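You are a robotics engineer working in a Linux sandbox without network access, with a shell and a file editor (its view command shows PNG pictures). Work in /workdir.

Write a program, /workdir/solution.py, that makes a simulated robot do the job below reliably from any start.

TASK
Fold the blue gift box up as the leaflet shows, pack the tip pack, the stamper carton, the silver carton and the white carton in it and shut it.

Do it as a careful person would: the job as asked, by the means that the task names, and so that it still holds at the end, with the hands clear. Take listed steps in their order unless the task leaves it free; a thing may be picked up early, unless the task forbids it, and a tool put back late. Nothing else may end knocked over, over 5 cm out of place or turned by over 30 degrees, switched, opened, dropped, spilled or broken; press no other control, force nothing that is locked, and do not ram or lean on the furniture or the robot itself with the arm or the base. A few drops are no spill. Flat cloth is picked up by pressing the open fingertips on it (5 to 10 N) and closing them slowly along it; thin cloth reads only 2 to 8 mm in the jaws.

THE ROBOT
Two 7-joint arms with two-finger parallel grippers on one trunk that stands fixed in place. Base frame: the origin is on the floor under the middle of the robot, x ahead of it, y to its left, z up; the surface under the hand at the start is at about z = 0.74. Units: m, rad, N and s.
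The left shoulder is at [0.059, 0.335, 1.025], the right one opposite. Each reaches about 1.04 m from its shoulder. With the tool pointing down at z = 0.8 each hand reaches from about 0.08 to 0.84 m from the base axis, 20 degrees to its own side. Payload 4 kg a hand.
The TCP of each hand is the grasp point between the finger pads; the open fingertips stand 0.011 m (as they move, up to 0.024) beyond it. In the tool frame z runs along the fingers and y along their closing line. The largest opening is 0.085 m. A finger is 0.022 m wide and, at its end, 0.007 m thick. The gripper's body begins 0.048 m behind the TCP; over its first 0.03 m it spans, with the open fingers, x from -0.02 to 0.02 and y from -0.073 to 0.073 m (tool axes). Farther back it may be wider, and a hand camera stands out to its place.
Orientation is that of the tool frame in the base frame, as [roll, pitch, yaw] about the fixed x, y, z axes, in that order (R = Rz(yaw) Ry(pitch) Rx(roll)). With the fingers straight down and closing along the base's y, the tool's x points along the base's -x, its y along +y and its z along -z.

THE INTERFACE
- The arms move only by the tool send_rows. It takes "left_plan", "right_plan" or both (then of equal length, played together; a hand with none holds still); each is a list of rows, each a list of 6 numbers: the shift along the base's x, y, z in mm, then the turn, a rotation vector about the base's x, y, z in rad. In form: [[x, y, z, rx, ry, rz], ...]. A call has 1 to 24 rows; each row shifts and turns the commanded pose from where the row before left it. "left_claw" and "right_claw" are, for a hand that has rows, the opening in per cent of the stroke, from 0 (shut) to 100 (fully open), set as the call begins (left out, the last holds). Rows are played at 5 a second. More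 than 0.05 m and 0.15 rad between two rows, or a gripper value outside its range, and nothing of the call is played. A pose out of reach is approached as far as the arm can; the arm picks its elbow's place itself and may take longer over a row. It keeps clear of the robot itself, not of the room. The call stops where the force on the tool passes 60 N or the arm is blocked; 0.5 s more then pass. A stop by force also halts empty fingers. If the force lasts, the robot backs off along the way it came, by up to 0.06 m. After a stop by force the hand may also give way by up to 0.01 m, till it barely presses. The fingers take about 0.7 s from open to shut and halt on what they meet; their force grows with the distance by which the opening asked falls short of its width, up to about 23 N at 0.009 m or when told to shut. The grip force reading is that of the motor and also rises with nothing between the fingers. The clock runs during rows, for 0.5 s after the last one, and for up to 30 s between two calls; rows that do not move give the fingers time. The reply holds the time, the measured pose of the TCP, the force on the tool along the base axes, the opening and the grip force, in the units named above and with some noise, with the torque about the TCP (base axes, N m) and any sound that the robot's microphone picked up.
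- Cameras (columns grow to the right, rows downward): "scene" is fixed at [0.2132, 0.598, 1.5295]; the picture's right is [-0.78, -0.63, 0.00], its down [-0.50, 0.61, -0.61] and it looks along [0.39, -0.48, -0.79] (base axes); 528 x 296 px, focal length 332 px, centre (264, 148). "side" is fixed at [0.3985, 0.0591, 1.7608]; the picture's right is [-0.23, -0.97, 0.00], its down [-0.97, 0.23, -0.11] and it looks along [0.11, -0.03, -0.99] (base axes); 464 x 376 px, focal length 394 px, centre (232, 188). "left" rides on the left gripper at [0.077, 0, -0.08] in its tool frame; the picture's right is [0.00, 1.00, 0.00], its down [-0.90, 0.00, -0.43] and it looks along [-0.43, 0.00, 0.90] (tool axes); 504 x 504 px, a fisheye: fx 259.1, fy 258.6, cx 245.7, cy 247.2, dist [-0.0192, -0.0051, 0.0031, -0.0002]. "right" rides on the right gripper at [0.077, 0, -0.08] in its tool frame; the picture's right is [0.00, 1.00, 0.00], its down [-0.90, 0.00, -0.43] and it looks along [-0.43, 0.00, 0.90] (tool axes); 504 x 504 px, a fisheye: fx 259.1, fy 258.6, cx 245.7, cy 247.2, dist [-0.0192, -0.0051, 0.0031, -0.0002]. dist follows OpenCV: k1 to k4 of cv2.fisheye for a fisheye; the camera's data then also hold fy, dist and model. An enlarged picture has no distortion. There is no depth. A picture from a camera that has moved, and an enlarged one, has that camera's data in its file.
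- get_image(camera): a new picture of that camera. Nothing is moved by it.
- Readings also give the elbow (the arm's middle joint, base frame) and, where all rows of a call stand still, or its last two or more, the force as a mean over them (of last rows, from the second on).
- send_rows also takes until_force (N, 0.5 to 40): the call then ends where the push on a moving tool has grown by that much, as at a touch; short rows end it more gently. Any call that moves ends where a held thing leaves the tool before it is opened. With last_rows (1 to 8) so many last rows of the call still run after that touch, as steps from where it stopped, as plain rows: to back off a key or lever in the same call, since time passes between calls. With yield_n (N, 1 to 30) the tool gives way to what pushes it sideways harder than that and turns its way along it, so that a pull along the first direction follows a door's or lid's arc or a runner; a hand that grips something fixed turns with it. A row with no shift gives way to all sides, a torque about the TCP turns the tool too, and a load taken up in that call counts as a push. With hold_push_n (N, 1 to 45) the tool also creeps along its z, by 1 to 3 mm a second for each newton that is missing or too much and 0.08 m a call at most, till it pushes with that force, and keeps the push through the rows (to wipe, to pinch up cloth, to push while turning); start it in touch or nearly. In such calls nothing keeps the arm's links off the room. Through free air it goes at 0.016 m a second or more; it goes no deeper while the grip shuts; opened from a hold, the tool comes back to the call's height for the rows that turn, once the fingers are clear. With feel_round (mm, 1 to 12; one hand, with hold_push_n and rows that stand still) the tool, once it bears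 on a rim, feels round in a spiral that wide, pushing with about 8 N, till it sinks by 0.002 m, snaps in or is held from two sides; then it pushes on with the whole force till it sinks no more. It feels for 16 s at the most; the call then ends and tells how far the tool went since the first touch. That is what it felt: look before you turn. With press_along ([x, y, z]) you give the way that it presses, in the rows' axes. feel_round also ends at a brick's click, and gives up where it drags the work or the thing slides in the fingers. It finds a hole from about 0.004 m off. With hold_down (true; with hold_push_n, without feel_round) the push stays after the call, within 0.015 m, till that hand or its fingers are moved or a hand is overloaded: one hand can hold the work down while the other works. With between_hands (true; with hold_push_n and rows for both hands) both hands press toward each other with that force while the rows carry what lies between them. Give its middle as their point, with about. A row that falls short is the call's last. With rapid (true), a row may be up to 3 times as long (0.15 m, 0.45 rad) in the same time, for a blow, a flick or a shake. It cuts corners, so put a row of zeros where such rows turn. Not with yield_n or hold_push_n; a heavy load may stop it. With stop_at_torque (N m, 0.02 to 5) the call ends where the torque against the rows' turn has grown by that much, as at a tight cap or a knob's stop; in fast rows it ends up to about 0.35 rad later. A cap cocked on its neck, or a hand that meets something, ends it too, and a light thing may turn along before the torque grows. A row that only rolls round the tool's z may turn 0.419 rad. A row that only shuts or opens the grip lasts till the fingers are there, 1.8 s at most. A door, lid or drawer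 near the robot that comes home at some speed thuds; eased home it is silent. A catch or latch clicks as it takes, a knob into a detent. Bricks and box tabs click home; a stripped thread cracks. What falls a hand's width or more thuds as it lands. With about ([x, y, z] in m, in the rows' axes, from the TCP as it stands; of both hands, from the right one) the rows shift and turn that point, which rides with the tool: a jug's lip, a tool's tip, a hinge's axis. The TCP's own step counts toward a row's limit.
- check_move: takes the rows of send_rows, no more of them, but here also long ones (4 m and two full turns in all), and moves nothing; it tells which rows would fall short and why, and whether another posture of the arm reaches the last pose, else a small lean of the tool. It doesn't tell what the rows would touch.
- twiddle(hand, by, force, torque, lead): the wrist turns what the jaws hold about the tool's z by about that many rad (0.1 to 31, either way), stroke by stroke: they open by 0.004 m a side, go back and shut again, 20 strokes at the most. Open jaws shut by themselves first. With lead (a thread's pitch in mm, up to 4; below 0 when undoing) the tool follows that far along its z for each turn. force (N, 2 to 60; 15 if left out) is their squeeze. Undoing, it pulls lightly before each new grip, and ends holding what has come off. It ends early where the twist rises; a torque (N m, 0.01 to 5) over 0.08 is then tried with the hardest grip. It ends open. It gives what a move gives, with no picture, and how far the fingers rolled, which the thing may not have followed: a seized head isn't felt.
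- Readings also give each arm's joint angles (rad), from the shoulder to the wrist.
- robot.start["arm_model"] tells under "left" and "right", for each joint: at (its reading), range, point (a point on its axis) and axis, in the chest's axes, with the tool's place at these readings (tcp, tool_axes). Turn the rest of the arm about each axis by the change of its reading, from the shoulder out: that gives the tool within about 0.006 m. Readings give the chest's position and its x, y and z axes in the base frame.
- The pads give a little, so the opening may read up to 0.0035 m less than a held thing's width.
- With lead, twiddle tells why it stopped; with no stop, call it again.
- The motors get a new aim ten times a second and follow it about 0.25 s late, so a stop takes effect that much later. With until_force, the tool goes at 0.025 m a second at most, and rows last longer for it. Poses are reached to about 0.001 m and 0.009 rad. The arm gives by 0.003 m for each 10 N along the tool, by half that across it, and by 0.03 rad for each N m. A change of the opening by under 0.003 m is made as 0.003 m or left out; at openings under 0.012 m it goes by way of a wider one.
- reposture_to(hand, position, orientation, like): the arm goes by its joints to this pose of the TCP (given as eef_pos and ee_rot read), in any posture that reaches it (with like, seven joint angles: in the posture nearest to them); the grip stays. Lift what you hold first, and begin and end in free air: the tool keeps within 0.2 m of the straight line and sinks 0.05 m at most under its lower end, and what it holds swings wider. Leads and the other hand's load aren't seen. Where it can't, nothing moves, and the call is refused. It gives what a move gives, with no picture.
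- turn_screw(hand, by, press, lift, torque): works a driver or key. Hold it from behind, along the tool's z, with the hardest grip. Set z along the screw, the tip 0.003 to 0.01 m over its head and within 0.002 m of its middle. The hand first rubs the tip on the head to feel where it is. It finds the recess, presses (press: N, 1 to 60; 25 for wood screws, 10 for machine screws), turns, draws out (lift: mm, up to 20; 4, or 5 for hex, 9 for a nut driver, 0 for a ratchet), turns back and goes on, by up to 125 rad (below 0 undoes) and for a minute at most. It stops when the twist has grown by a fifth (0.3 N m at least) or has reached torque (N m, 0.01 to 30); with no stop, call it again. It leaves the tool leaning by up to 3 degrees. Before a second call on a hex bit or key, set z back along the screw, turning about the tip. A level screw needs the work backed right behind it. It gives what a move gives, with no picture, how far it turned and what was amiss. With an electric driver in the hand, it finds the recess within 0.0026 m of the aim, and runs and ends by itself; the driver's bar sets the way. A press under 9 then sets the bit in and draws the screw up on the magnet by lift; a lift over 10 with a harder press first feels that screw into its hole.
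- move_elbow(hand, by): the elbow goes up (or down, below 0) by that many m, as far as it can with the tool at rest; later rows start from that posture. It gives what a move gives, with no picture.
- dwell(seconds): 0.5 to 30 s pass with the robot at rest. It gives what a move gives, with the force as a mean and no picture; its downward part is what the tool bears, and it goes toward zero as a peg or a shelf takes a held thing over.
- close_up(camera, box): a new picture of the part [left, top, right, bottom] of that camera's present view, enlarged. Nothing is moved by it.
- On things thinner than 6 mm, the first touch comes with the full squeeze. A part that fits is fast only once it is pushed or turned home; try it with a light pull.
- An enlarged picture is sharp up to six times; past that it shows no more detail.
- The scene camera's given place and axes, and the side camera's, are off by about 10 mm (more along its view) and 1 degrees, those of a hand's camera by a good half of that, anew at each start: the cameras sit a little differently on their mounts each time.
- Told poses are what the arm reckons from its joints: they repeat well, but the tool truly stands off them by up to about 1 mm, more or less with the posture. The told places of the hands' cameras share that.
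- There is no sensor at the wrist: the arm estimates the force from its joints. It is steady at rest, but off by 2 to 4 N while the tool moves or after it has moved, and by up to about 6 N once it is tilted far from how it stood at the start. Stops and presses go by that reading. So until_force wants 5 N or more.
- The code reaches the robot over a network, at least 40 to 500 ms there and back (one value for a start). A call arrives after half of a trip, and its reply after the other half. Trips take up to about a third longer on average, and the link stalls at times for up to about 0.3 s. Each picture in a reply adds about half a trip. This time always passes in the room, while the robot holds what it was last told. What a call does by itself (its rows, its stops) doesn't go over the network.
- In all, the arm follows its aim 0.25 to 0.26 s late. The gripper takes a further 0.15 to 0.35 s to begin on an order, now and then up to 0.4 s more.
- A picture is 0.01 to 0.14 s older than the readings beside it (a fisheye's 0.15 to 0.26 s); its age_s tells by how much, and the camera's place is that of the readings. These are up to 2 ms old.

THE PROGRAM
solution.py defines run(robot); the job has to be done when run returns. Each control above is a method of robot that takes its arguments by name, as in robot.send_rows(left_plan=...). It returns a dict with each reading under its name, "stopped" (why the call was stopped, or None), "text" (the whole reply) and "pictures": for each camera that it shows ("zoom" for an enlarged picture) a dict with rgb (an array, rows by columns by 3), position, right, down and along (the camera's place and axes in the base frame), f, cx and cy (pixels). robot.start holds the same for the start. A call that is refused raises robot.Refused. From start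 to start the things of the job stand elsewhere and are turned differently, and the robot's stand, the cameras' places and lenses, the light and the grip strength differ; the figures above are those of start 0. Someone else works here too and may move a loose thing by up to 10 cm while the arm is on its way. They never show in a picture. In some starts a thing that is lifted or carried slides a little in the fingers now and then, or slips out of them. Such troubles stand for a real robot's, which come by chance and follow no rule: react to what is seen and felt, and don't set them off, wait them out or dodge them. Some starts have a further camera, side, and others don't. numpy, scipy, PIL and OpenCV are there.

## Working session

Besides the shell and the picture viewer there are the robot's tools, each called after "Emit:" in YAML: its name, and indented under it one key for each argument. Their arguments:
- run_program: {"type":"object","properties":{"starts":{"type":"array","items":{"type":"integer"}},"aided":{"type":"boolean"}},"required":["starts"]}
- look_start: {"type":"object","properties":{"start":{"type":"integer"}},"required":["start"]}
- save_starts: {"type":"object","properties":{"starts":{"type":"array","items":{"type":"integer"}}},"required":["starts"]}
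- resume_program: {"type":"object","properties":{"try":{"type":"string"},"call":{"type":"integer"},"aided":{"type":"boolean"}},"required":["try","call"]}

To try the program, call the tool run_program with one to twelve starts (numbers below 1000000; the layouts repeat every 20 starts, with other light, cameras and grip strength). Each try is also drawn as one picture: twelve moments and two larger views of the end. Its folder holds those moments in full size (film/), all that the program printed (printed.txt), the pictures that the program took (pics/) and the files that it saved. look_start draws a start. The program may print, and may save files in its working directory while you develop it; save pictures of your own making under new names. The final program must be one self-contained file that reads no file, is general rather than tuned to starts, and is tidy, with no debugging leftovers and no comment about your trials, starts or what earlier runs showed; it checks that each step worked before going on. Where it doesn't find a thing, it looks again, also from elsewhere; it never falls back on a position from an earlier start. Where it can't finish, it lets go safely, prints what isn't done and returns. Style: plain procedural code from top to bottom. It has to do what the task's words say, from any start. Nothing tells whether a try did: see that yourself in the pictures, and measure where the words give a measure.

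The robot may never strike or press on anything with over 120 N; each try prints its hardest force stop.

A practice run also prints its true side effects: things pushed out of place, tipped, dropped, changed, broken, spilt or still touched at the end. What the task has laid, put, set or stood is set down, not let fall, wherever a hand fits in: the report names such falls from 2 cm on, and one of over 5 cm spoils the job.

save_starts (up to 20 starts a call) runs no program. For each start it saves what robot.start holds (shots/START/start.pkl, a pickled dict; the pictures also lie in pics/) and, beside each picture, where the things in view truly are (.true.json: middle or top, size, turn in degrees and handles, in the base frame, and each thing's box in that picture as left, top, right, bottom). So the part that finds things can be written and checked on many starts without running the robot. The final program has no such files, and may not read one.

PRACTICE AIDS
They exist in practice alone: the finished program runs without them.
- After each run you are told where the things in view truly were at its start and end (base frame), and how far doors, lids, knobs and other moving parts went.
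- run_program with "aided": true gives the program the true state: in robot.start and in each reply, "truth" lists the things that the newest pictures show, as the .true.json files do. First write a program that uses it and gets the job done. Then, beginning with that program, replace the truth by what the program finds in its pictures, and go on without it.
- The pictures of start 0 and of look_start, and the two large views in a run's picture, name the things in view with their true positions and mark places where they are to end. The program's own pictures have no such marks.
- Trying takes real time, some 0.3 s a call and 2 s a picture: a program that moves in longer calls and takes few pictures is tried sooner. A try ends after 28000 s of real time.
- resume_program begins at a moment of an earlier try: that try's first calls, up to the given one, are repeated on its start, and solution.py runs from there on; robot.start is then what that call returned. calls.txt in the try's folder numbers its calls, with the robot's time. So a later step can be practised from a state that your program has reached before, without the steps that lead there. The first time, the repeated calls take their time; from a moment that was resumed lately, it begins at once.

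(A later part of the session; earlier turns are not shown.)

Emit:
run_program:
  starts: [71]
  aided: true

```text
start 71: the program crashed; ended at 378 s after 166 calls; force stops 0; side effects: gift box is still touched; picture: runs/076_start71/film.png
truly, at the start (base frame, m): blue gift box middle [0.465, 0.176, 0.741], turned -132.0 degrees; tip pack middle [0.352, -0.18, 0.756], turned -76.0 degrees; blue gift box inside top [0.466, 0.175, 0.743], turned -132.0 degrees; stamper carton middle [0.422, -0.159, 0.76], turned -73.0 degrees; silver carton middle [0.487, -0.14, 0.759], turned -75.0 degrees; white carton middle [0.548, -0.121, 0.759], turned -74.0 degrees; blue gift box back wall middle [0.532, 0.115, 0.741], turned to -0.0 degrees (shut 90.0, open 0.0); blue gift box left back ear middle [0.602, 0.194, 0.741], turned to 0.0 degrees (shut 90.0, open 0.0); blue gift box left side middle [0.535, 0.255, 0.741], turned to -0.0 degrees (shut 90.0, open 0.0); cream parts board middle [0.452, -0.15, 0.744], turned -73.0 degrees; blue gift box lid middle [0.596, 0.058, 0.741], turned to -0.0 degrees (shut 90.0, open 0.0); blue gift box right back ear middle [0.462, 0.037, 0.741], turned to 0.0 degrees (shut 90.0, open 0.0); blue gift box right side middle [0.394, 0.097, 0.741], turned to -0.0 degrees (shut 90.0, open 0.0); blue gift box front wall middle [0.397, 0.236, 0.741], turned to -0.0 degrees (shut 90.0, open 0.0); blue gift box left lid wing middle [0.661, 0.127, 0.741], turned to 0.0 degrees (shut 90.0, open 0.0); blue gift box left front ear middle [0.466, 0.316, 0.741], turned to -0.0 degrees (shut 90.0, open 0.0)
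truly, at the end (base frame, m): blue gift box middle [0.493, 0.177, 0.741], turned -9.0 degrees; tip pack middle [0.352, -0.18, 0.756], turned -76.0 degrees; blue gift box inside top [0.493, 0.178, 0.743], turned -9.0 degrees; stamper carton middle [0.422, -0.159, 0.76], turned -73.0 degrees; silver carton middle [0.487, -0.14, 0.759], turned -75.0 degrees; white carton middle [0.548, -0.121, 0.759], turned -74.0 degrees; blue gift box back wall middle [0.508, 0.266, 0.741], turned to 0.2 degrees (shut 90.0, open 0.0); blue gift box left back ear middle [0.445, 0.252, 0.77], turned to 84.0 degrees (shut 90.0, open 0.0); blue gift box right back ear middle [0.565, 0.232, 0.771], turned to 82.8 degrees (shut 90.0, open 0.0); blue gift box left side middle [0.408, 0.191, 0.765], turned to 78.5 degrees (shut 90.0, open 0.0); blue gift box right side middle [0.579, 0.162, 0.765], turned to 75.4 degrees (shut 90.0, open 0.0); blue gift box left front ear middle [0.425, 0.119, 0.771], turned to 81.1 degrees (shut 90.0, open 0.0); blue gift box right front ear middle [0.541, 0.101, 0.772], turned to 83.0 degrees (shut 90.0, open 0.0); blue gift box front wall middle [0.478, 0.087, 0.742], turned to 0.1 degrees (shut 90.0, open 0.0); blue gift box lid middle [0.522, 0.35, 0.742], turned to -0.1 degrees (shut 90.0, open 0.0); blue gift box wall top middle [0.474, 0.06, 0.742], turned to -0.0 degrees (shut 90.0, open 0.0)
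truly, parts that move: blue gift box back wall turns from 90 (shut) to 0 (open) degrees: -0 at the start, -0 to 0.3 on the way, 0.2 at the end; blue gift box left back ear turns from 90 (shut) to 0 (open) degrees: 0 at the start, -23.7 to 146.1 on the way, 84 at the end; blue gift box left side turns from 90 (shut) to 0 (open) degrees: -0 at the start, -0 to 144.9 on the way, 78.5 at the end; blue gift box lid turns from 90 (shut) to 0 (open) degrees: -0 at the start, -0.1 to -0 on the way, -0.1 at the end; blue gift box right back ear turns from 90 (shut) to 0 (open) degrees: 0 at the start, -20.1 to 144.3 on the way, 82.8 at the end; blue gift box right side turns from 90 (shut) to 0 (open) degrees: -0 at the start, -0 to 143.6 on the way, 75.4 at the end; blue gift box front wall turns from 90 (shut) to 0 (open) degrees: -0 at the start, -0 to 0.1 on the way, 0.1 at the end; blue gift box left lid wing turns from 90 (shut) to 0 (open) degrees: 0 at the start, 0 to 0 on the way, 0 at the end
At the left back ear: a move was stopped: left hand out of reach, approached as far as the arm can: row 11 (row 11: joint 5, 7 at its end (1 is at the shoulder); short by 0.016 m and 0.14 rad)
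Traceback (most recent call last):
  File "solution.py", line 1375, in run
    steps[0][1]()
    ~~~~~~~~~~~^^
  File "solution.py", line 1343, in fold_up
    fold("front wall", 82, lock_front_wall)
    ~~~~^^^^^^^^^^^^^^^^^^^^^^^^^^^^^^^^^^^
  File "solution.py", line 1318, in fold
    stage(name + str(wanted))  # dbg
    ~~~~~^^^^^^^^^^^^^^^^^^^^
  File "solution.py", line 1527, in stage
    plain_stage(name)
    ~~~~~~~~~~~^^^^^^
  File "solution.py", line 1442, in stage
    raise KeyError('stop for practice')
KeyError: 'stop for practice'
```

```bash
cd /workdir && grep -E "flipped|!!|>>|^==" runs/076_start71/log.txt | cut -c1-220; ./mk.py final; rm -rf old/dev_076; cp -r dev old/dev_076; cat dev/vision.py dev/items.py
```

```text
== fold_up (call 15, 20s) elbow before -0.423
== left side74 (call 44, 86s) elbow before -0.1831
flipped right [1.026, 0.644, 0.518, 1.25, 2.693, -1.208, 0.918] [471.6  94.  976.3 260.   -2.3  -9.8]
== right side74 (call 63, 131s) elbow before -0.131
unflipped right [0.759, 0.737, 0.211, 1.609, 2.15, -0.609, 1.555] [1.068, 0.689, 0.66, 1.201, -0.555, 1.278, -2.154]
== left back ear65 (call 92, 192s) elbow before -0.16
flipped left [0.539, 0.478, 0.695, 1.59, 2.656, -1.286, 2.019] [ 501.2  239.6  974.2 -280.     3.     9.8]
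!! a move was stopped: left hand out of reach, approached as far as the arm can: row 11 (row 11: joint 5, 7 at its end (1 is at the shoulder); short by 0.016 m and 0.14 rad)
unflipped left [-0.25, 0.346, -0.314, 2.103, 3.051, -0.66, 3.061] [0.246, 0.407, 0.239, 1.585, -0.288, 1.201, -1.309]
== right back ear65 (call 124, 274s) elbow before -0.1587
== left front ear65 (call 132, 293s) elbow before -0.1589
== right front ear65 (call 155, 334s) elbow before -0.157
flipped right [0.888, 0.639, 0.297, 1.201, 2.826, -1.203, 0.831] [480.1  94.1 979.6 259.8  -1.8 -10. ]
unflipped right [0.73, 0.869, 0.298, 1.239, 2.592, -1.028, 1.148] [1.065, 0.681, 0.642, 1.213, -0.543, 1.265, -2.159]
== front wall82 (call 166, 377s) elbow before -0.141
1327 lines


# Seeing the box

def both_halves(half):
    return half + [(-u, v) for u, v in reversed(half)]


def dense(corners, step=5.0):
    corners = np.array(corners, float)
    return np.vstack([np.linspace(a, b, int(np.linalg.norm(b - a) / step) + 1, endpoint=False)
                      for a, b in zip(corners, np.roll(corners, -1, axis=0))])


def die_cut():
    """The flat blank, u to the box's right and v toward its lid: parent, crease, way out from it and outline."""
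    panels = {
        "base": (None, (0, 66.6), (0, -1), both_halves([(81.5, -66.6), (81.5, 66.6)])),
        "front wall": ("base", (0, -66.6), (0, -1), both_halves([(81.0, -66.6), (81.0, -114.7)])),
        "wall top": ("front wall", (0, -114.7), (0, -1), both_halves([(78.7, -114.7), (78.7, -121.3)])),
        "inner wall": ("wall top", (44, -121.3), (0, -1), both_halves(
            [(78.7, -121.3), (75.6, -166.5), (62, -166.5), (60, -169.3), (28, -169.3), (26, -166.5)])),
        "back wall": (None, (0, 66.6), (0, 1), both_halves([(81.3, 66.6), (81.3, 114.5)])),
        "lid": ("back wall", (0, 114.5), (0, 1), both_halves([(77.9, 114.5), (77.9, 237.8)])),
        "flap": ("lid", (0, 237.8), (0, 1), both_halves([(72.0, 237.8), (60.6, 277.0)]))}
    for name, sign in (("left", -1), ("right", 1)):
        for part, parent, crease, out, corners in (
                (" side", "base", (81.5, 10), (1, 0), [(81.5, -63.2), (129.5, -63.2), (129.5, 63.2), (81.5, 63.2)]),
                (" back ear", name + " side", (105, 63.2), (0, 1), [(83.5, 63.2), (127.5, 63.2), (127.5, 97.4), (117.8, 117), (83.5, 117)]),
                (" front ear", name + " side", (105, -63.2), (0, -1),
                 [(83.5, -63.2), (127.5, -63.2), (127.5, -102.7), (117.5, -121.7), (83.5, -121.7)]),
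                (" wing", "lid", (77, 192), (1, 0),
                 [(77, 120.3), (83.2, 121.7), (91.5, 127.5), (99.5, 136.2), (108, 150), (116, 164.2), (116, 215), (77, 229)])):
            panels[name + part] = (parent, *(np.multiply(points, (sign, 1)) for points in (crease, out, corners)))
    return {name: (parent, np.array(crease, float), np.array(out, float), dense(corners))
            for name, (parent, crease, out, corners) in panels.items()}


PANELS = die_cut()


def box_faces(box, angles, eye):
    """The outline of each panel's face that is turned toward the eye, in the base frame."""
    placed, faces = {None: (rot_z(box[3]), box[:3] + [0, 0, CARD / 2])}, []
    for name, (parent, crease, out, outline) in PANELS.items():
        turn, origin = placed[parent]
        fold = cv2.Rodrigues(np.radians(angles.get(name, 0.0)) * np.array([out[1], -out[0], 0.0]))[0]
        turn, origin = placed[name] = turn @ fold, origin + (turn - turn @ fold)[:, :2] @ crease
        face = outline @ turn[:, :2].T + origin
        faces.append(face + CARD / 2 * np.sign(turn[:, 2] @ (eye - origin)) * turn[:, 2])
    return faces


def eye_of(picture):
    return 1000 * np.array(picture["position"])


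def project(picture, points, mount=None):
    """Pixels of points in a hand's fisheye; mount corrects how the camera sits (mm, degrees)."""
    mount = now["mounts"][picture["hand"]] if mount is None else mount
    axes = cv2.Rodrigues(np.radians(mount[3:]))[0] @ np.array([picture["right"], picture["down"], picture["along"]])
    local = (points - eye_of(picture)) @ axes.T + mount[:3]
    across = np.linalg.norm(local[..., :2], axis=-1, keepdims=True) + 1e-9
    angle = np.minimum(np.arctan2(across, local[..., 2:]), 1.5)
    bent = angle * (1 + sum(k * angle ** (2 * i + 2) for i, k in enumerate(picture["dist"])))
    return local[..., :2] / across * bent * [picture["f"], picture["fy"]] + [picture["cx"] - 0.5, picture["cy"] - 0.5]


def sample(image, pixels):
    pixels = np.atleast_2d(pixels).astype(np.float32)
    return cv2.remap(image, pixels[..., 0], pixels[..., 1], cv2.INTER_LINEAR) if pixels.ndim == 3 else sample(image, pixels[None])[0]


def photo(hand):
    return with_colours(dict(now["robot"].get_image(camera=hand)["pictures"][hand], hand=hand))


def with_colours(picture):
    """Adds how much bluer than the table's wood each pixel is, how green and how well lit."""
    red, green, blue = cv2.GaussianBlur(picture["rgb"].astype(np.float32), (0, 0), 0.6).transpose(2, 0, 1)
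    ratio = (blue - red) / (blue + red + 25)
    warm = ratio[(ratio < -0.04) & (red > 70)]
    wood = np.percentile(warm, 45) if warm.size > 500 else -0.17
    total = red + green + blue
    return dict(picture, tint=ratio - np.float32(wood), green=(2 * green - red - blue) / (2 * green + red + blue + 50),
                light=total / np.median(total[ratio < wood + 0.02]), lit=np.minimum(total, 75) / 75)


def shade_of(picture, name):
    """About +1 on the box's blue, or on other clutter; -1 on the bare table and 0 where that can't be told."""
    tint, green = picture["tint"], picture["green"]
    if name == "box":
        shade = np.minimum((tint - 0.19) / 0.25, (0.1 - green) / 0.05)
    else:
        shade = np.minimum(np.maximum(np.minimum(tint - 0.06, 0.36 - tint), np.abs(green) - 0.08) / 0.04, (picture["light"] - 0.5) / 0.1)
    return np.clip(shade, -1, 1) * picture["lit"]


def covered(outlines, shape):
    mask = np.zeros(shape, np.uint8)
    for outline in outlines:
        cv2.fillPoly(mask, [np.round(16 * outline).astype(np.int32)], 1, shift=4)
    return mask.astype(np.float32)


def outward(outline):
    along = np.roll(outline, -1, axis=0) - np.roll(outline, 1, axis=0)
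    normals = along[:, ::-1] * [1, -1] / (np.linalg.norm(along, axis=1, keepdims=True) + 1e-9)
    return normals * np.sign(cv2.contourArea(outline.astype(np.float32), True))


def find_edges(shade, outlines, reach):
    """For the points on the rim of the outlines: their numbers, normals and where the picture has that edge."""
    points, normals = np.vstack(outlines), np.vstack([outward(outline) for outline in outlines])
    mask = covered(outlines, shade.shape)
    rim = np.flatnonzero(sample(mask, points + 2.5 * normals) + sample(mask, points + 4 * normals) < 0.2)
    offsets = np.arange(-reach - 4, reach + 4.1, 0.5)
    profile = sample(shade, points[rim, None] + offsets[:, None] * normals[rim, None])
    windows = np.lib.stride_tricks.sliding_window_view(profile, 17, axis=1)
    inside, outside = windows[..., 3:8].mean(-1), windows[..., 9:14].mean(-1)
    step = inside - outside
    best = np.clip(step.argmax(1), 1, step.shape[1] - 2)
    before, peak, after = (step[np.arange(len(rim)), best + i] for i in (-1, 0, 1))
    found = (peak > 0.6) & (peak >= np.maximum(before, after)) & (windows[np.arange(len(rim)), best, 9:].min(-1) < -0.25)
    offset = offsets[best + 8] + 0.25 * (after - before) / (2 * peak - before - after + 1e-6)
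    rim = rim[found]
    return rim, normals[rim], points[rim] + offset[found, None] * normals[rim]


def fit(shades, outlines_for, start, slack, reaches):
    """Move the numbers from start, by about slack, till outlines_for(numbers, i) lies on the edges of each shade."""
    change = np.zeros(len(start))
    for reach in reaches:
        edges = [find_edges(shade, outlines_for(start + slack * change, i), reach) for i, shade in enumerate(shades)]

        def misses(change):
            return np.concatenate([((np.vstack(outlines_for(start + slack * change, i))[rim] - seen) * normals).sum(1)
                                   for i, (rim, normals, seen) in enumerate(edges)])
        miss = misses(change)
        slope = np.array([(misses(change + step) - miss) / 0.01 for step in 0.01 * np.eye(len(start))]).T
        step, spread_px = np.zeros(len(start)), max(0.5, reach / 5)
        for _ in range(8):
            weight = 0.3 / (spread_px ** 2 + (miss + slope @ step) ** 2)
            step = -np.linalg.solve(slope.T * weight @ slope + np.eye(len(start)), slope.T @ (weight * miss) + change)
        change += step
    close = np.abs(miss + slope @ step) < 1.0
    return start + slack * change, [int(part.sum()) for part in np.split(close, np.cumsum([len(edge[0]) for edge in edges])[:-1])]


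def plan_grid(height, step, area):
    """Points on a level plane; rows run along y and columns along x."""
    return np.stack(np.meshgrid(np.arange(area[0], area[2], step), np.arange(area[1], area[3], step), [height]), -1)[:, :, 0]


def from_above(pictures, shades, height, step):
    """The mean of the shades, laid on a level plane."""
    grid = plan_grid(height, step, (120, -520, 900, 560))
    total, weight = 0.0, 0.3
    for picture, shade in zip(pictures, shades):
        pixels = project(picture, grid)
        sees = (np.linalg.norm(pixels - [picture["cx"], picture["cy"]], axis=-1) < 240) & (pixels[..., 1] < picture["cy"] + 45)
        total, weight = total + sees * sample(shade, pixels), weight + sees
    return (total / weight).astype(np.float32), grid


def best_match(plan, grid, outlines, yaws, rim):
    """Where the outlines, turned by one of the yaws, cover most of the plan and their rim least."""
    step = grid[0, 1, 0] - grid[0, 0, 0]
    half = int((np.abs(np.vstack(outlines)).max() * 1.25 + rim) / step) + 2
    best = (-np.inf, None)
    for yaw in yaws:
        shape = covered([outline @ rot_z(yaw)[:2, :2].T / step + half for outline in outlines], (2 * half + 1,) * 2)
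        around = cv2.dilate(shape, np.ones((2 * int(rim / step) + 1,) * 2)) - shape
        score = cv2.filter2D(plan, -1, shape / shape.sum() - around / around.sum(), borderType=cv2.BORDER_CONSTANT)
        at = np.unravel_index(score.argmax(), score.shape)
        best = max(best, (score[at], [*grid[at], yaw]), key=lambda match: match[0])
    return best[0], np.array(best[1])


def find_blank(pictures):
    """The flat blank's place and how each hand's camera really sits, from pictures taken at different turns."""
    shades = [shade_of(picture, "box") for picture in pictures]
    plan, grid = from_above(pictures, shades, TABLE, 5.0)
    score, box = best_match(plan, grid, [panel[3] for panel in PANELS.values()], range(-180, 180, 4), 25)

    def unpack(numbers):
        return np.insert(numbers[:3], 2, TABLE), dict(zip(HANDS, numbers[3:].reshape(2, 6)))

    def outlines(numbers, i):
        box, mounts = unpack(numbers)
        return [project(pictures[i], face, mounts[pictures[i]["hand"]]) for face in box_faces(box, {}, eye_of(pictures[i]))]
    slack = np.array([20, 20, 5] + 2 * [5, 5, 5, 0.7, 0.7, 0.7])
    numbers, counts = fit(shades, outlines, np.append(box[[0, 1, 3]], np.zeros(12)), slack, (14, 10, 6, 3, 2))
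    return score, counts, *unpack(numbers)


def find_box(pictures):
    """Bring the box's place and the angles of its loose creases up to date; false if the pictures don't show it."""
    shades, bent = [shade_of(picture, "box") for picture in pictures], [name for name, angle in now["creases"].items() if angle != 90]

    def outlines(numbers, i):
        faces = box_faces(np.insert(numbers[:3], 2, TABLE), {**now["creases"], **dict(zip(bent, numbers[3:]))}, eye_of(pictures[i]))
        return [project(pictures[i], face) for face in faces]

    def fit_from(box):
        start = np.append(box[[0, 1, 3]], [now["creases"][name] for name in bent])
        return fit(shades, outlines, start, np.array([15, 15, 4] + [4.0] * len(bent)), (12, 7, 4, 2))
    footprint = [face[:, :2] for face in box_faces(np.zeros(4), now["creases"], np.array([0, 0, 1e3]))]
    _, rough = best_match(*from_above(pictures, shades, TABLE, 5.0), footprint, now["box"][3] + np.arange(-60, 61, 5), 25)
    starts = [now["box"]] + [rough] * int(np.abs(rough - now["box"]).max() > 12)
    numbers, counts = max(map(fit_from, starts), key=lambda found: sum(found[1]))
    now["counts"] = counts  # dbg
    if sum(counts) < 50:
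        return False
    box = np.insert(numbers[:3], 2, TABLE)
    for name in now["packed"]:
        place = now["items"][name]
        now["items"][name] = np.append(to_base(box, to_frame(now["box"], place[:3])), place[3] + box[3] - now["box"][3])
    now["box"] = box
    now["creases"].update(zip(bent, numbers[3:]))
    return True


def read_crease(pictures, name, angles):
    """Set a crease to that angle at which the box covers most blue and the panel's rim most of the brown cut edge."""
    shades = [shade_of(picture, "box") for picture in pictures]
    cuts = [cv2.GaussianBlur(cv2.morphologyEx(picture["tint"], cv2.MORPH_BLACKHAT, np.ones((7, 7))), (0, 0), 1.0) for picture in pictures]

    def score(angle):
        total = 0.0
        for picture, shade, cut in zip(pictures, shades, cuts):
            outlines = [project(picture, face) for face in box_faces(now["box"], {**now["creases"], name: angle}, eye_of(picture))]
            total += (shade * covered(outlines, shade.shape)).sum() + 100 * sample(cut, outlines[list(PANELS).index(name)]).sum()
        return total
    now["creases"][name] = float(max(angles, key=score))


def plan_slide(pictures):
    """Places by which the blank turns to the working yaw while it keeps off the things around it."""
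    plan, grid = from_above(pictures, [shade_of(picture, "clutter") for picture in pictures], TABLE + 4, 5.0)
    outlines = [panel[3] for panel in PANELS.values()]
    things = cv2.morphologyEx((plan > 0.3).astype(np.uint8), cv2.MORPH_OPEN, np.ones((3, 3)))
    nearness = np.exp(-cv2.distanceTransform(1 - things, cv2.DIST_L2, 5) / 2.5)
    astray = ((grid[..., :2] - WORK[:2]) ** 2 @ [1 / 30 ** 2, 1 / 60 ** 2]).astype(np.float32)
    yaws = np.concatenate([[now["box"][3]] * 4, np.linspace(now["box"][3], WORK[3], 24), [WORK[3]] * 8])
    costs = [1e6 * np.linalg.norm(grid - now["box"][:3], axis=-1).astype(np.float32)]
    costs[0] -= costs[0].min()
    for yaw in yaws:
        shape = covered([outline @ rot_z(yaw)[:2, :2].T / 5 + 60 for outline in outlines], (121, 121))
        crowding = cv2.filter2D(nearness, -1, shape, borderType=cv2.BORDER_CONSTANT)
        costs.append(cv2.erode(costs[-1], np.ones((5, 5))) + crowding + 0.3 * astray)
    cells = [np.unravel_index((costs[-1] + 8 * astray).argmin(), plan.shape)]
    for cost in costs[-2::-1]:
        row, column = np.subtract(cells[-1], 2)
        cells.append(np.add((row, column), np.unravel_index(cost[row:row + 5, column:column + 5].argmin(), (5, 5))))
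    places = np.array([[*grid[tuple(cell)][:2], TABLE, yaw] for cell, yaw in zip(cells[-2::-1], yaws)])
    now["things"] = things  # dbg
    return np.vstack([(places[:-2] + places[1:-1] + places[2:]) / 3, places[-1]])


# Seeing an item that lies flat

def in_box(place):
    return bool(np.all(np.abs(to_frame(now["box"], place[:3])[:2]) < (80, 65)))


def item_shade(picture, name):
    """About +1 on the item's own colour; the two plain cartons are told by their fine print."""
    green = picture["green"]
    if name == "tip pack":
        return np.clip((-0.045 - green) / 0.04, 0, 1) * picture["lit"] * (picture["tint"] < 0.3)
    if name == "stamper carton":
        return np.clip((green - 0.07) / 0.05, 0, 1) * picture["lit"]
    marks = cv2.morphologyEx(np.log(picture["light"] + 0.1), cv2.MORPH_BLACKHAT, np.ones((7, 7))) / 0.1
    blue = cv2.morphologyEx(picture["tint"], cv2.MORPH_TOPHAT, np.ones((9, 9))) / 0.05
    marks, blue = (cv2.dilate(np.clip(image - 0.5, 0, 1), np.ones((3, 3))) for image in (marks, blue))
    plain = (np.abs(green) < 0.06) & (picture["tint"] > 0.08) & (picture["light"] > 0.45)
    return (marks * plain * (0.3 + 0.7 * (blue if name == "white carton" else 1 - blue))).astype(np.float32)


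def match_top(pictures, name, size, centre, half, step, yaws):
    """Near the centre and at its height: where a face of that size has the clearest four edges and the item's look."""
    n, (long, wide) = int((half + 45) / step), (int(round(side / step / 2)) for side in size[:2])
    area = (centre[0] - n * step, centre[1] - n * step, centre[0] + (n + 0.5) * step, centre[1] + (n + 0.5) * step)
    grid = plan_grid(centre[2], step, area)
    plans = []
    for picture in pictures:
        pixels = project(picture, grid)
        plain = cv2.morphologyEx(sample(picture["rgb"], pixels), cv2.MORPH_CLOSE, np.ones((2 * int(1.5 / step) + 1,) * 2))
        colours = np.log(plain + np.float32(20)) @ np.float32([[0.4, -3, -2], [0.4, 0, 4], [0.4, 3, -2]])
        plans.append(cv2.GaussianBlur(np.dstack([colours, sample(item_shade(picture, name), pixels)]), (0, 0), max(0.7, 1.1 / step)))
    rim, best = int(14 / step), (-np.inf, None)
    for yaw in yaws:
        score = np.linalg.norm(grid - centre[:3], axis=-1) < half
        for other in now["packed"].keys() - {name}:
            taken = centre[:3] + to_frame(np.append(centre[:3], yaw), now["items"][other][:3])
            score &= np.linalg.norm((grid - taken)[..., :2], axis=-1) > 12
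        for plan in plans:
            turned = cv2.warpAffine(plan, cv2.getRotationMatrix2D((n, n), float(yaw), 1.0), plan.shape[:2])
            inside, around = (cv2.boxFilter(turned[..., 3], -1, (2 * (long + more) + 1, 2 * (wide + more) + 1), normalize=False)
                              for more in (0, rim))
            sides = []
            for axis, window, offset in ((0, (2 * long - 3, 1), wide), (1, (1, 2 * wide - 3), long)):
                line = cv2.blur(turned[..., :3], window)
                edge = np.linalg.norm(np.roll(line, 1, axis) - np.roll(line, -1, axis), axis=-1) * max(1, 1.3 / step)
                sides += [np.roll(edge / (edge + 0.25), shift, axis) for shift in (offset, -offset)]
            looks = inside / (4 * long * wide) - (around - inside) / (4 * rim * (long + wide + rim))
            score = score * (np.prod(sides, axis=0) ** 0.25 * np.maximum(0.4 + looks, 0)) ** (1 / len(plans))
        row, column = np.unravel_index(score.argmax(), score.shape)
        if score[row, column] > best[0]:
            best = score[row, column], np.append(to_base([*centre[:3], yaw], [(column - n) * step, (row - n) * step, 0]), yaw)
    return best


def fit_item(pictures, name, guess):
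    """The middle of the item's top, its yaw and its size as it lies, if the pictures show it near the guess."""
    long, wide, high = ITEMS[name]
    ways = [(size, floor + size[2]) for size in [(long, wide, high)] + [(long, high, wide)] * (wide > high + 2)
            for floor in ([TABLE + CARD] if in_box(guess) else [BOARD, TABLE])]
    found = []
    for size, top in ways:
        _, rough = match_top(pictures, name, size, np.append(guess[:2], top), 28, 1.5, guess[3] + np.arange(-20, 21, 5))
        found.append((*match_top(pictures, name, size, rough, 4, 0.5, rough[3] + np.arange(-4, 4.1, 1)), size))
    score, place, size = max(found, key=lambda match: match[0] * (1.1 if match[2] == ITEMS[name] else 1))
    keep_flat(name, pictures, guess)  # dbg
    log('   fit', name, ' '.join(f'{f[0]:.2f}' for f in found), place, size, item_error(name, place))  # dbg
    return (place, size) if score > (0.62 if wide > 30 else 0.5 if in_box(guess) else 0.36) else (None, None)
```

Emit:
run_program:
  starts: [1020,1021,1022,1023,1024,1025,1026,1027,1028,1029]

```text
start 1020: the program ran to its end; ended at 832 s after 436 calls; force stops 0; side effects: none; picture: runs/077_start1020/film.png
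truly, at the start (base frame, m): blue gift box middle [0.487, 0.173, 0.741], turned -14.0 degrees; tip pack middle [0.653, -0.096, 0.756], turned 130.0 degrees; blue gift box inside top [0.487, 0.174, 0.743], turned -14.0 degrees; stamper carton middle [0.599, -0.146, 0.76], turned 133.0 degrees; silver carton middle [0.55, -0.193, 0.759], turned 131.0 degrees; white carton middle [0.503, -0.237, 0.759], turned 132.0 degrees; cream parts board middle [0.576, -0.168, 0.744], turned 133.0 degrees; blue gift box back wall middle [0.509, 0.261, 0.741], turned to -0.0 degrees (shut 90.0, open 0.0); blue gift box right side middle [0.59, 0.147, 0.741], turned to -0.0 degrees (shut 90.0, open 0.0); blue gift box right back ear middle [0.611, 0.234, 0.741], turned to 0.0 degrees (shut 90.0, open 0.0); blue gift box left side middle [0.385, 0.198, 0.741], turned to -0.0 degrees (shut 90.0, open 0.0); blue gift box left back ear middle [0.407, 0.286, 0.741], turned to 0.0 degrees (shut 90.0, open 0.0); blue gift box front wall middle [0.465, 0.084, 0.741], turned to -0.0 degrees (shut 90.0, open 0.0); blue gift box lid middle [0.53, 0.344, 0.741], turned to -0.0 degrees (shut 90.0, open 0.0); blue gift box wall top middle [0.458, 0.058, 0.741], turned to -0.0 degrees (shut 90.0, open 0.0); blue gift box right front ear middle [0.567, 0.057, 0.741], turned to -0.0 degrees (shut 90.0, open 0.0)
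truly, at the end (base frame, m): blue gift box middle [0.498, 0.168, 0.741], turned -9.0 degrees; tip pack middle [0.477, 0.178, 0.751], turned 81.0 degrees; blue gift box inside top [0.498, 0.17, 0.743], turned -9.0 degrees; stamper carton middle [0.518, 0.168, 0.755], turned 80.0 degrees; silver carton middle [0.441, 0.179, 0.754], turned 81.0 degrees; white carton middle [0.55, 0.161, 0.754], turned 81.0 degrees; blue gift box wall top middle [0.487, 0.105, 0.789], turned to 92.7 degrees (shut 90.0, open 0.0); blue gift box lid middle [0.499, 0.175, 0.79], turned to 92.5 degrees (shut 90.0, open 0.0); blue gift box lid flap middle [0.489, 0.114, 0.77], turned to 87.1 degrees (shut 90.0, open 0.0); blue gift box front wall middle [0.487, 0.102, 0.766], turned to 89.4 degrees (shut 90.0, open 0.0); blue gift box inner wall middle [0.488, 0.109, 0.766], turned to 86.5 degrees (shut 90.0, open 0.0); blue gift box left front ear middle [0.435, 0.114, 0.766], turned to 89.6 degrees (shut 90.0, open 0.0); blue gift box right front ear middle [0.539, 0.097, 0.766], turned to 89.6 degrees (shut 90.0, open 0.0); blue gift box left lid wing middle [0.422, 0.185, 0.772], turned to 90.6 degrees (shut 90.0, open 0.0); blue gift box right lid wing middle [0.574, 0.16, 0.772], turned to 89.7 degrees (shut 90.0, open 0.0); blue gift box left side middle [0.417, 0.181, 0.766], turned to 89.6 degrees (shut 90.0, open 0.0)
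truly, parts that move: blue gift box back wall turns from 90 (shut) to 0 (open) degrees: -0 at the start, -1.2 to 90.5 on the way, 87.3 at the end; blue gift box right side turns from 90 (shut) to 0 (open) degrees: -0 at the start, -0 to 144.1 on the way, 89.5 at the end; blue gift box right back ear turns from 90 (shut) to 0 (open) degrees: 0 at the start, -21.4 to 144.1 on the way, 89.4 at the end; blue gift box left side turns from 90 (shut) to 0 (open) degrees: -0 at the start, -0 to 143 on the way, 89.6 at the end; blue gift box left back ear turns from 90 (shut) to 0 (open) degrees: 0 at the start, -18.6 to 146.1 on the way, 89.4 at the end; blue gift box front wall turns from 90 (shut) to 0 (open) degrees: -0 at the start, -0.2 to 90.6 on the way, 89.4 at the end; blue gift box lid turns from 90 (shut) to 0 (open) degrees: -0 at the start, -1.2 to 92.5 on the way, 92.5 at the end; blue gift box wall top turns from 90 (shut) to 0 (open) degrees: -0 at the start, -2 to 95.3 on the way, 92.7 at the end
The box is folded, packed and shut.

start 1021: the program ran to its end; ended at 869 s after 469 calls; force stops 0; side effects: none; picture: runs/077_start1021/film.png
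truly, at the start (base frame, m): blue gift box middle [0.504, 0.174, 0.741], turned -7.0 degrees; tip pack middle [0.504, -0.108, 0.756], turned 167.0 degrees; blue gift box inside top [0.504, 0.176, 0.743], turned -7.0 degrees; stamper carton middle [0.491, -0.18, 0.76], turned 170.0 degrees; silver carton middle [0.48, -0.247, 0.759], turned 168.0 degrees; white carton middle [0.469, -0.31, 0.759], turned 169.0 degrees; cream parts board middle [0.486, -0.211, 0.744], turned 170.0 degrees; blue gift box front wall middle [0.493, 0.084, 0.741], turned to -0.0 degrees (shut 90.0, open 0.0); blue gift box wall top middle [0.49, 0.057, 0.741], turned to -0.0 degrees (shut 90.0, open 0.0); blue gift box left front ear middle [0.388, 0.094, 0.741], turned to -0.0 degrees (shut 90.0, open 0.0); blue gift box inner wall middle [0.487, 0.03, 0.741], turned to 0.0 degrees (shut 90.0, open 0.0); blue gift box left side middle [0.399, 0.186, 0.741], turned to -0.0 degrees (shut 90.0, open 0.0); blue gift box right front ear middle [0.598, 0.07, 0.741], turned to -0.0 degrees (shut 90.0, open 0.0); blue gift box right side middle [0.609, 0.162, 0.741], turned to -0.0 degrees (shut 90.0, open 0.0); blue gift box back wall middle [0.514, 0.264, 0.741], turned to -0.0 degrees (shut 90.0, open 0.0); blue gift box left back ear middle [0.409, 0.276, 0.741], turned to 0.0 degrees (shut 90.0, open 0.0)
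truly, at the end (base frame, m): blue gift box middle [0.507, 0.175, 0.741], turned -9.0 degrees; tip pack middle [0.487, 0.184, 0.751], turned -100.0 degrees; blue gift box inside top [0.507, 0.177, 0.743], turned -9.0 degrees; stamper carton middle [0.527, 0.173, 0.755], turned -100.0 degrees; silver carton middle [0.452, 0.184, 0.754], turned -100.0 degrees; white carton middle [0.562, 0.165, 0.754], turned -100.0 degrees; blue gift box wall top middle [0.497, 0.113, 0.789], turned to 92.3 degrees (shut 90.0, open 0.0); blue gift box lid middle [0.508, 0.182, 0.79], turned to 92.4 degrees (shut 90.0, open 0.0); blue gift box lid flap middle [0.498, 0.121, 0.771], turned to 87.1 degrees (shut 90.0, open 0.0); blue gift box front wall middle [0.496, 0.109, 0.766], turned to 89.4 degrees (shut 90.0, open 0.0); blue gift box inner wall middle [0.497, 0.116, 0.766], turned to 86.9 degrees (shut 90.0, open 0.0); blue gift box left front ear middle [0.445, 0.121, 0.766], turned to 89.6 degrees (shut 90.0, open 0.0); blue gift box right front ear middle [0.549, 0.104, 0.766], turned to 89.6 degrees (shut 90.0, open 0.0); blue gift box left lid wing middle [0.431, 0.192, 0.772], turned to 90.0 degrees (shut 90.0, open 0.0); blue gift box right lid wing middle [0.584, 0.167, 0.772], turned to 87.7 degrees (shut 90.0, open 0.0); blue gift box left side middle [0.426, 0.188, 0.766], turned to 89.5 degrees (shut 90.0, open 0.0)
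truly, parts that move: blue gift box front wall turns from 90 (shut) to 0 (open) degrees: -0 at the start, -0.2 to 90.6 on the way, 89.4 at the end; blue gift box wall top turns from 90 (shut) to 0 (open) degrees: -0 at the start, -0.8 to 94.7 on the way, 92.3 at the end; blue gift box left front ear turns from 90 (shut) to 0 (open) degrees: -0 at the start, -21.6 to 143.7 on the way, 89.6 at the end; blue gift box inner wall turns from 90 (shut) to 0 (open) degrees: 0 at the start, 0 to 124.3 on the way, 86.9 at the end; blue gift box left side turns from 90 (shut) to 0 (open) degrees: -0 at the start, -0 to 144.1 on the way, 89.5 at the end; blue gift box right front ear turns from 90 (shut) to 0 (open) degrees: -0 at the start, -25.8 to 142.5 on the way, 89.6 at the end; blue gift box right side turns from 90 (shut) to 0 (open) degrees: -0 at the start, -0 to 145.7 on the way, 89.5 at the end; blue gift box back wall turns from 90 (shut) to 0 (open) degrees: -0 at the start, -0.9 to 90.5 on the way, 87.3 at the end
The box is folded, packed and shut.

start 1022: the program ran to its end; ended at 925 s after 437 calls; force stops 0; side effects: none; picture: runs/077_start1022/film.png
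truly, at the start (base frame, m): blue gift box middle [0.393, 0.083, 0.741], turned -71.0 degrees; tip pack middle [0.651, -0.121, 0.756], turned 85.0 degrees; blue gift box inside top [0.394, 0.083, 0.743], turned -71.0 degrees; stamper carton middle [0.578, -0.118, 0.76], turned 88.0 degrees; silver carton middle [0.51, -0.115, 0.759], turned 86.0 degrees; white carton middle [0.447, -0.112, 0.759], turned 87.0 degrees; blue gift box lid middle [0.56, 0.14, 0.741], turned to -0.0 degrees (shut 90.0, open 0.0); blue gift box back wall middle [0.479, 0.112, 0.741], turned to -0.0 degrees (shut 90.0, open 0.0); blue gift box left lid wing middle [0.532, 0.23, 0.741], turned to 0.0 degrees (shut 90.0, open 0.0); blue gift box left back ear middle [0.444, 0.212, 0.741], turned to 0.0 degrees (shut 90.0, open 0.0); blue gift box lid flap middle [0.636, 0.166, 0.741], turned to -0.0 degrees (shut 90.0, open 0.0); blue gift box right lid wing middle [0.593, 0.051, 0.741], turned to 0.0 degrees (shut 90.0, open 0.0); blue gift box right back ear middle [0.512, 0.012, 0.741], turned to 0.0 degrees (shut 90.0, open 0.0); blue gift box left side middle [0.359, 0.183, 0.741], turned to -0.0 degrees (shut 90.0, open 0.0); blue gift box right side middle [0.427, -0.017, 0.741], turned to -0.0 degrees (shut 90.0, open 0.0); gift box leaflet middle [0.82, 0.134, 0.873], turned -91.0 degrees
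truly, at the end (base frame, m): blue gift box middle [0.499, 0.177, 0.741], turned -10.0 degrees; tip pack middle [0.481, 0.185, 0.751], turned 80.0 degrees; blue gift box inside top [0.499, 0.178, 0.743], turned -10.0 degrees; stamper carton middle [0.521, 0.175, 0.755], turned 80.0 degrees; silver carton middle [0.444, 0.188, 0.754], turned 80.0 degrees; white carton middle [0.554, 0.168, 0.754], turned 80.0 degrees; blue gift box wall top middle [0.488, 0.114, 0.789], turned to 92.1 degrees (shut 90.0, open 0.0); blue gift box lid flap middle [0.489, 0.122, 0.773], turned to 88.2 degrees (shut 90.0, open 0.0); blue gift box lid middle [0.5, 0.184, 0.791], turned to 91.2 degrees (shut 90.0, open 0.0); blue gift box front wall middle [0.487, 0.111, 0.766], turned to 89.4 degrees (shut 90.0, open 0.0); blue gift box inner wall middle [0.488, 0.118, 0.766], turned to 87.0 degrees (shut 90.0, open 0.0); blue gift box left front ear middle [0.436, 0.123, 0.766], turned to 89.6 degrees (shut 90.0, open 0.0); blue gift box right front ear middle [0.539, 0.105, 0.766], turned to 89.6 degrees (shut 90.0, open 0.0); blue gift box left lid wing middle [0.423, 0.194, 0.773], turned to 88.8 degrees (shut 90.0, open 0.0); blue gift box right lid wing middle [0.576, 0.167, 0.773], turned to 88.3 degrees (shut 90.0, open 0.0); blue gift box left side middle [0.418, 0.191, 0.766], turned to 89.5 degrees (shut 90.0, open 0.0)
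truly, parts that move: blue gift box lid turns from 90 (shut) to 0 (open) degrees: -0 at the start, -0.9 to 91.2 on the way, 91.2 at the end; blue gift box back wall turns from 90 (shut) to 0 (open) degrees: -0 at the start, -0.7 to 90.5 on the way, 87.2 at the end; blue gift box left lid wing turns from 90 (shut) to 0 (open) degrees: 0 at the start, 0 to 153.1 on the way, 88.8 at the end; blue gift box left back ear turns from 90 (shut) to 0 (open) degrees: 0 at the start, -27.9 to 146.8 on the way, 89.4 at the end; blue gift box lid flap turns from 90 (shut) to 0 (open) degrees: -0 at the start, -0 to 105.1 on the way, 88.2 at the end; blue gift box right lid wing turns from 90 (shut) to 0 (open) degrees: 0 at the start, 0 to 152.5 on the way, 88.3 at the end; blue gift box right back ear turns from 90 (shut) to 0 (open) degrees: 0 at the start, -24.8 to 145 on the way, 89.4 at the end; blue gift box left side turns from 90 (shut) to 0 (open) degrees: -0 at the start, -0 to 146.9 on the way, 89.5 at the end
The box is folded, packed and shut.

start 1023: the program ran to its end; ended at 859 s after 437 calls; force stops 0; side effects: none; picture: runs/077_start1023/film.png
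truly, at the start (base frame, m): blue gift box middle [0.437, 0.119, 0.741], turned -67.0 degrees; tip pack middle [0.661, -0.232, 0.756], turned 62.0 degrees; blue gift box inside top [0.439, 0.12, 0.743], turned -67.0 degrees; stamper carton middle [0.595, -0.202, 0.76], turned 65.0 degrees; silver carton middle [0.533, -0.173, 0.759], turned 63.0 degrees; white carton middle [0.475, -0.146, 0.759], turned 64.0 degrees; blue gift box back wall middle [0.521, 0.154, 0.741], turned to -0.0 degrees (shut 90.0, open 0.0); blue gift box right back ear middle [0.561, 0.056, 0.741], turned to 0.0 degrees (shut 90.0, open 0.0); blue gift box lid middle [0.6, 0.187, 0.741], turned to -0.0 degrees (shut 90.0, open 0.0); blue gift box right lid wing middle [0.639, 0.1, 0.741], turned to 0.0 degrees (shut 90.0, open 0.0); blue gift box right side middle [0.477, 0.021, 0.741], turned to -0.0 degrees (shut 90.0, open 0.0); blue gift box left back ear middle [0.48, 0.251, 0.741], turned to 0.0 degrees (shut 90.0, open 0.0); blue gift box left lid wing middle [0.566, 0.275, 0.741], turned to 0.0 degrees (shut 90.0, open 0.0); blue gift box left side middle [0.396, 0.217, 0.741], turned to -0.0 degrees (shut 90.0, open 0.0); blue gift box lid flap middle [0.675, 0.218, 0.741], turned to -0.0 degrees (shut 90.0, open 0.0); blue gift box front wall middle [0.353, 0.084, 0.741], turned to -0.0 degrees (shut 90.0, open 0.0)
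truly, at the end (base frame, m): blue gift box middle [0.494, 0.169, 0.741], turned -9.0 degrees; tip pack middle [0.475, 0.178, 0.751], turned 81.0 degrees; blue gift box inside top [0.494, 0.171, 0.743], turned -9.0 degrees; silver carton middle [0.439, 0.179, 0.754], turned 81.0 degrees; white carton middle [0.549, 0.161, 0.754], turned 81.0 degrees; blue gift box wall top middle [0.484, 0.106, 0.789], turned to 92.3 degrees (shut 90.0, open 0.0); blue gift box lid middle [0.495, 0.176, 0.791], turned to 91.5 degrees (shut 90.0, open 0.0); blue gift box lid flap middle [0.485, 0.114, 0.772], turned to 87.9 degrees (shut 90.0, open 0.0); blue gift box front wall middle [0.483, 0.103, 0.766], turned to 89.4 degrees (shut 90.0, open 0.0); blue gift box inner wall middle [0.484, 0.11, 0.766], turned to 86.9 degrees (shut 90.0, open 0.0); blue gift box left front ear middle [0.432, 0.114, 0.766], turned to 89.6 degrees (shut 90.0, open 0.0); blue gift box right front ear middle [0.536, 0.098, 0.766], turned to 89.6 degrees (shut 90.0, open 0.0); blue gift box left lid wing middle [0.418, 0.185, 0.773], turned to 89.1 degrees (shut 90.0, open 0.0); blue gift box right lid wing middle [0.571, 0.161, 0.773], turned to 88.6 degrees (shut 90.0, open 0.0); blue gift box left side middle [0.413, 0.182, 0.766], turned to 89.5 degrees (shut 90.0, open 0.0); blue gift box right side middle [0.574, 0.156, 0.766], turned to 89.5 degrees (shut 90.0, open 0.0)
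truly, parts that move: blue gift box back wall turns from 90 (shut) to 0 (open) degrees: -0 at the start, -0.8 to 90.5 on the way, 87.2 at the end; blue gift box right back ear turns from 90 (shut) to 0 (open) degrees: 0 at the start, -8 to 143.6 on the way, 89.4 at the end; blue gift box lid turns from 90 (shut) to 0 (open) degrees: -0 at the start, -0.6 to 91.5 on the way, 91.5 at the end; blue gift box right lid wing turns from 90 (shut) to 0 (open) degrees: 0 at the start, 0 to 153.6 on the way, 88.6 at the end; blue gift box right side turns from 90 (shut) to 0 (open) degrees: -0 at the start, -0 to 138.4 on the way, 89.5 at the end; blue gift box left back ear turns from 90 (shut) to 0 (open) degrees: 0 at the start, -19.2 to 144.7 on the way, 89.4 at the end; blue gift box left lid wing turns from 90 (shut) to 0 (open) degrees: 0 at the start, 0 to 154.1 on the way, 89.1 at the end; blue gift box left side turns from 90 (shut) to 0 (open) degrees: -0 at the start, -0 to 143.2 on the way, 89.5 at the end
The box is folded, packed and shut.

start 1024: the program ran to its end; ended at 803 s after 436 calls; force stops 0; side effects: none; picture: runs/077_start1024/film.png
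truly, at the start (base frame, m): blue gift box middle [0.44, 0.143, 0.741], turned -33.0 degrees; tip pack middle [0.384, -0.128, 0.756], turned -152.0 degrees; blue gift box inside top [0.441, 0.145, 0.743], turned -33.0 degrees; stamper carton middle [0.422, -0.19, 0.76], turned -149.0 degrees; silver carton middle [0.457, -0.248, 0.759], turned -151.0 degrees; white carton middle [0.49, -0.303, 0.759], turned -150.0 degrees; cream parts board middle [0.438, -0.218, 0.744], turned -149.0 degrees; blue gift box front wall middle [0.39, 0.067, 0.741], turned to -0.0 degrees (shut 90.0, open 0.0); blue gift box right front ear middle [0.478, 0.008, 0.741], turned to -0.0 degrees (shut 90.0, open 0.0); blue gift box right side middle [0.528, 0.086, 0.741], turned to -0.0 degrees (shut 90.0, open 0.0); blue gift box wall top middle [0.375, 0.044, 0.741], turned to -0.0 degrees (shut 90.0, open 0.0); blue gift box inner wall middle [0.361, 0.022, 0.741], turned to 0.0 degrees (shut 90.0, open 0.0); blue gift box back wall middle [0.489, 0.219, 0.741], turned to -0.0 degrees (shut 90.0, open 0.0); blue gift box right back ear middle [0.577, 0.162, 0.741], turned to 0.0 degrees (shut 90.0, open 0.0); blue gift box left front ear middle [0.301, 0.123, 0.741], turned to -0.0 degrees (shut 90.0, open 0.0); blue gift box left side middle [0.351, 0.201, 0.741], turned to -0.0 degrees (shut 90.0, open 0.0)
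truly, at the end (base frame, m): blue gift box middle [0.502, 0.166, 0.741], turned -9.0 degrees; tip pack middle [0.484, 0.175, 0.751], turned -99.0 degrees; blue gift box inside top [0.502, 0.167, 0.743], turned -9.0 degrees; stamper carton middle [0.525, 0.165, 0.755], turned -100.0 degrees; silver carton middle [0.448, 0.176, 0.754], turned -99.0 degrees; white carton middle [0.559, 0.157, 0.754], turned -100.0 degrees; blue gift box wall top middle [0.492, 0.103, 0.789], turned to 92.1 degrees (shut 90.0, open 0.0); blue gift box lid middle [0.503, 0.173, 0.789], turned to 93.3 degrees (shut 90.0, open 0.0); blue gift box lid flap middle [0.493, 0.111, 0.768], turned to 86.3 degrees (shut 90.0, open 0.0); blue gift box front wall middle [0.491, 0.1, 0.766], turned to 89.4 degrees (shut 90.0, open 0.0); blue gift box inner wall middle [0.492, 0.107, 0.766], turned to 87.0 degrees (shut 90.0, open 0.0); blue gift box left front ear middle [0.44, 0.111, 0.766], turned to 89.6 degrees (shut 90.0, open 0.0); blue gift box right front ear middle [0.543, 0.095, 0.766], turned to 89.6 degrees (shut 90.0, open 0.0); blue gift box left lid wing middle [0.426, 0.182, 0.771], turned to 90.2 degrees (shut 90.0, open 0.0); blue gift box left side middle [0.421, 0.179, 0.766], turned to 89.5 degrees (shut 90.0, open 0.0); blue gift box right side middle [0.582, 0.153, 0.766], turned to 89.5 degrees (shut 90.0, open 0.0)
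truly, parts that move: blue gift box front wall turns from 90 (shut) to 0 (open) degrees: -0 at the start, -0.2 to 90.6 on the way, 89.4 at the end; blue gift box right front ear turns from 90 (shut) to 0 (open) degrees: -0 at the start, -18.7 to 142.8 on the way, 89.6 at the end; blue gift box right side turns from 90 (shut) to 0 (open) degrees: -0 at the start, -0 to 143 on the way, 89.5 at the end; blue gift box wall top turns from 90 (shut) to 0 (open) degrees: -0 at the start, -1.5 to 94.5 on the way, 92.1 at the end; blue gift box inner wall turns from 90 (shut) to 0 (open) degrees: 0 at the start, 0 to 125.8 on the way, 87 at the end; blue gift box back wall turns from 90 (shut) to 0 (open) degrees: -0 at the start, -0.8 to 90.5 on the way, 87.4 at the end; blue gift box right back ear turns from 90 (shut) to 0 (open) degrees: 0 at the start, -18.7 to 143.9 on the way, 89.4 at the end; blue gift box left front ear turns from 90 (shut) to 0 (open) degrees: -0 at the start, -25.6 to 144.5 on the way, 89.6 at the end
The box is folded, packed and shut.

start 1025: the program ran to its end; ended at 767 s after 437 calls; force stops 0; side effects: none; picture: runs/077_start1025/film.png
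truly, at the start (base frame, m): blue gift box middle [0.457, 0.0, 0.741], turned -39.0 degrees; tip pack middle [0.306, -0.205, 0.756], turned -146.0 degrees; blue gift box inside top [0.458, 0.001, 0.743], turned -39.0 degrees; stamper carton middle [0.349, -0.263, 0.76], turned -143.0 degrees; silver carton middle [0.39, -0.317, 0.759], turned -145.0 degrees; white carton middle [0.428, -0.369, 0.759], turned -144.0 degrees; blue gift box front wall middle [0.4, -0.07, 0.741], turned to -0.0 degrees (shut 90.0, open 0.0); blue gift box wall top middle [0.382, -0.092, 0.741], turned to -0.0 degrees (shut 90.0, open 0.0); blue gift box left front ear middle [0.317, -0.005, 0.741], turned to -0.0 degrees (shut 90.0, open 0.0); blue gift box inner wall middle [0.365, -0.112, 0.741], turned to 0.0 degrees (shut 90.0, open 0.0); blue gift box left side middle [0.375, 0.067, 0.741], turned to -0.0 degrees (shut 90.0, open 0.0); blue gift box right front ear middle [0.48, -0.138, 0.741], turned to -0.0 degrees (shut 90.0, open 0.0); blue gift box right side middle [0.539, -0.067, 0.741], turned to -0.0 degrees (shut 90.0, open 0.0); blue gift box back wall middle [0.514, 0.07, 0.741], turned to -0.0 degrees (shut 90.0, open 0.0); blue gift box left back ear middle [0.432, 0.137, 0.741], turned to 0.0 degrees (shut 90.0, open 0.0); blue gift box right back ear middle [0.596, 0.003, 0.741], turned to 0.0 degrees (shut 90.0, open 0.0)
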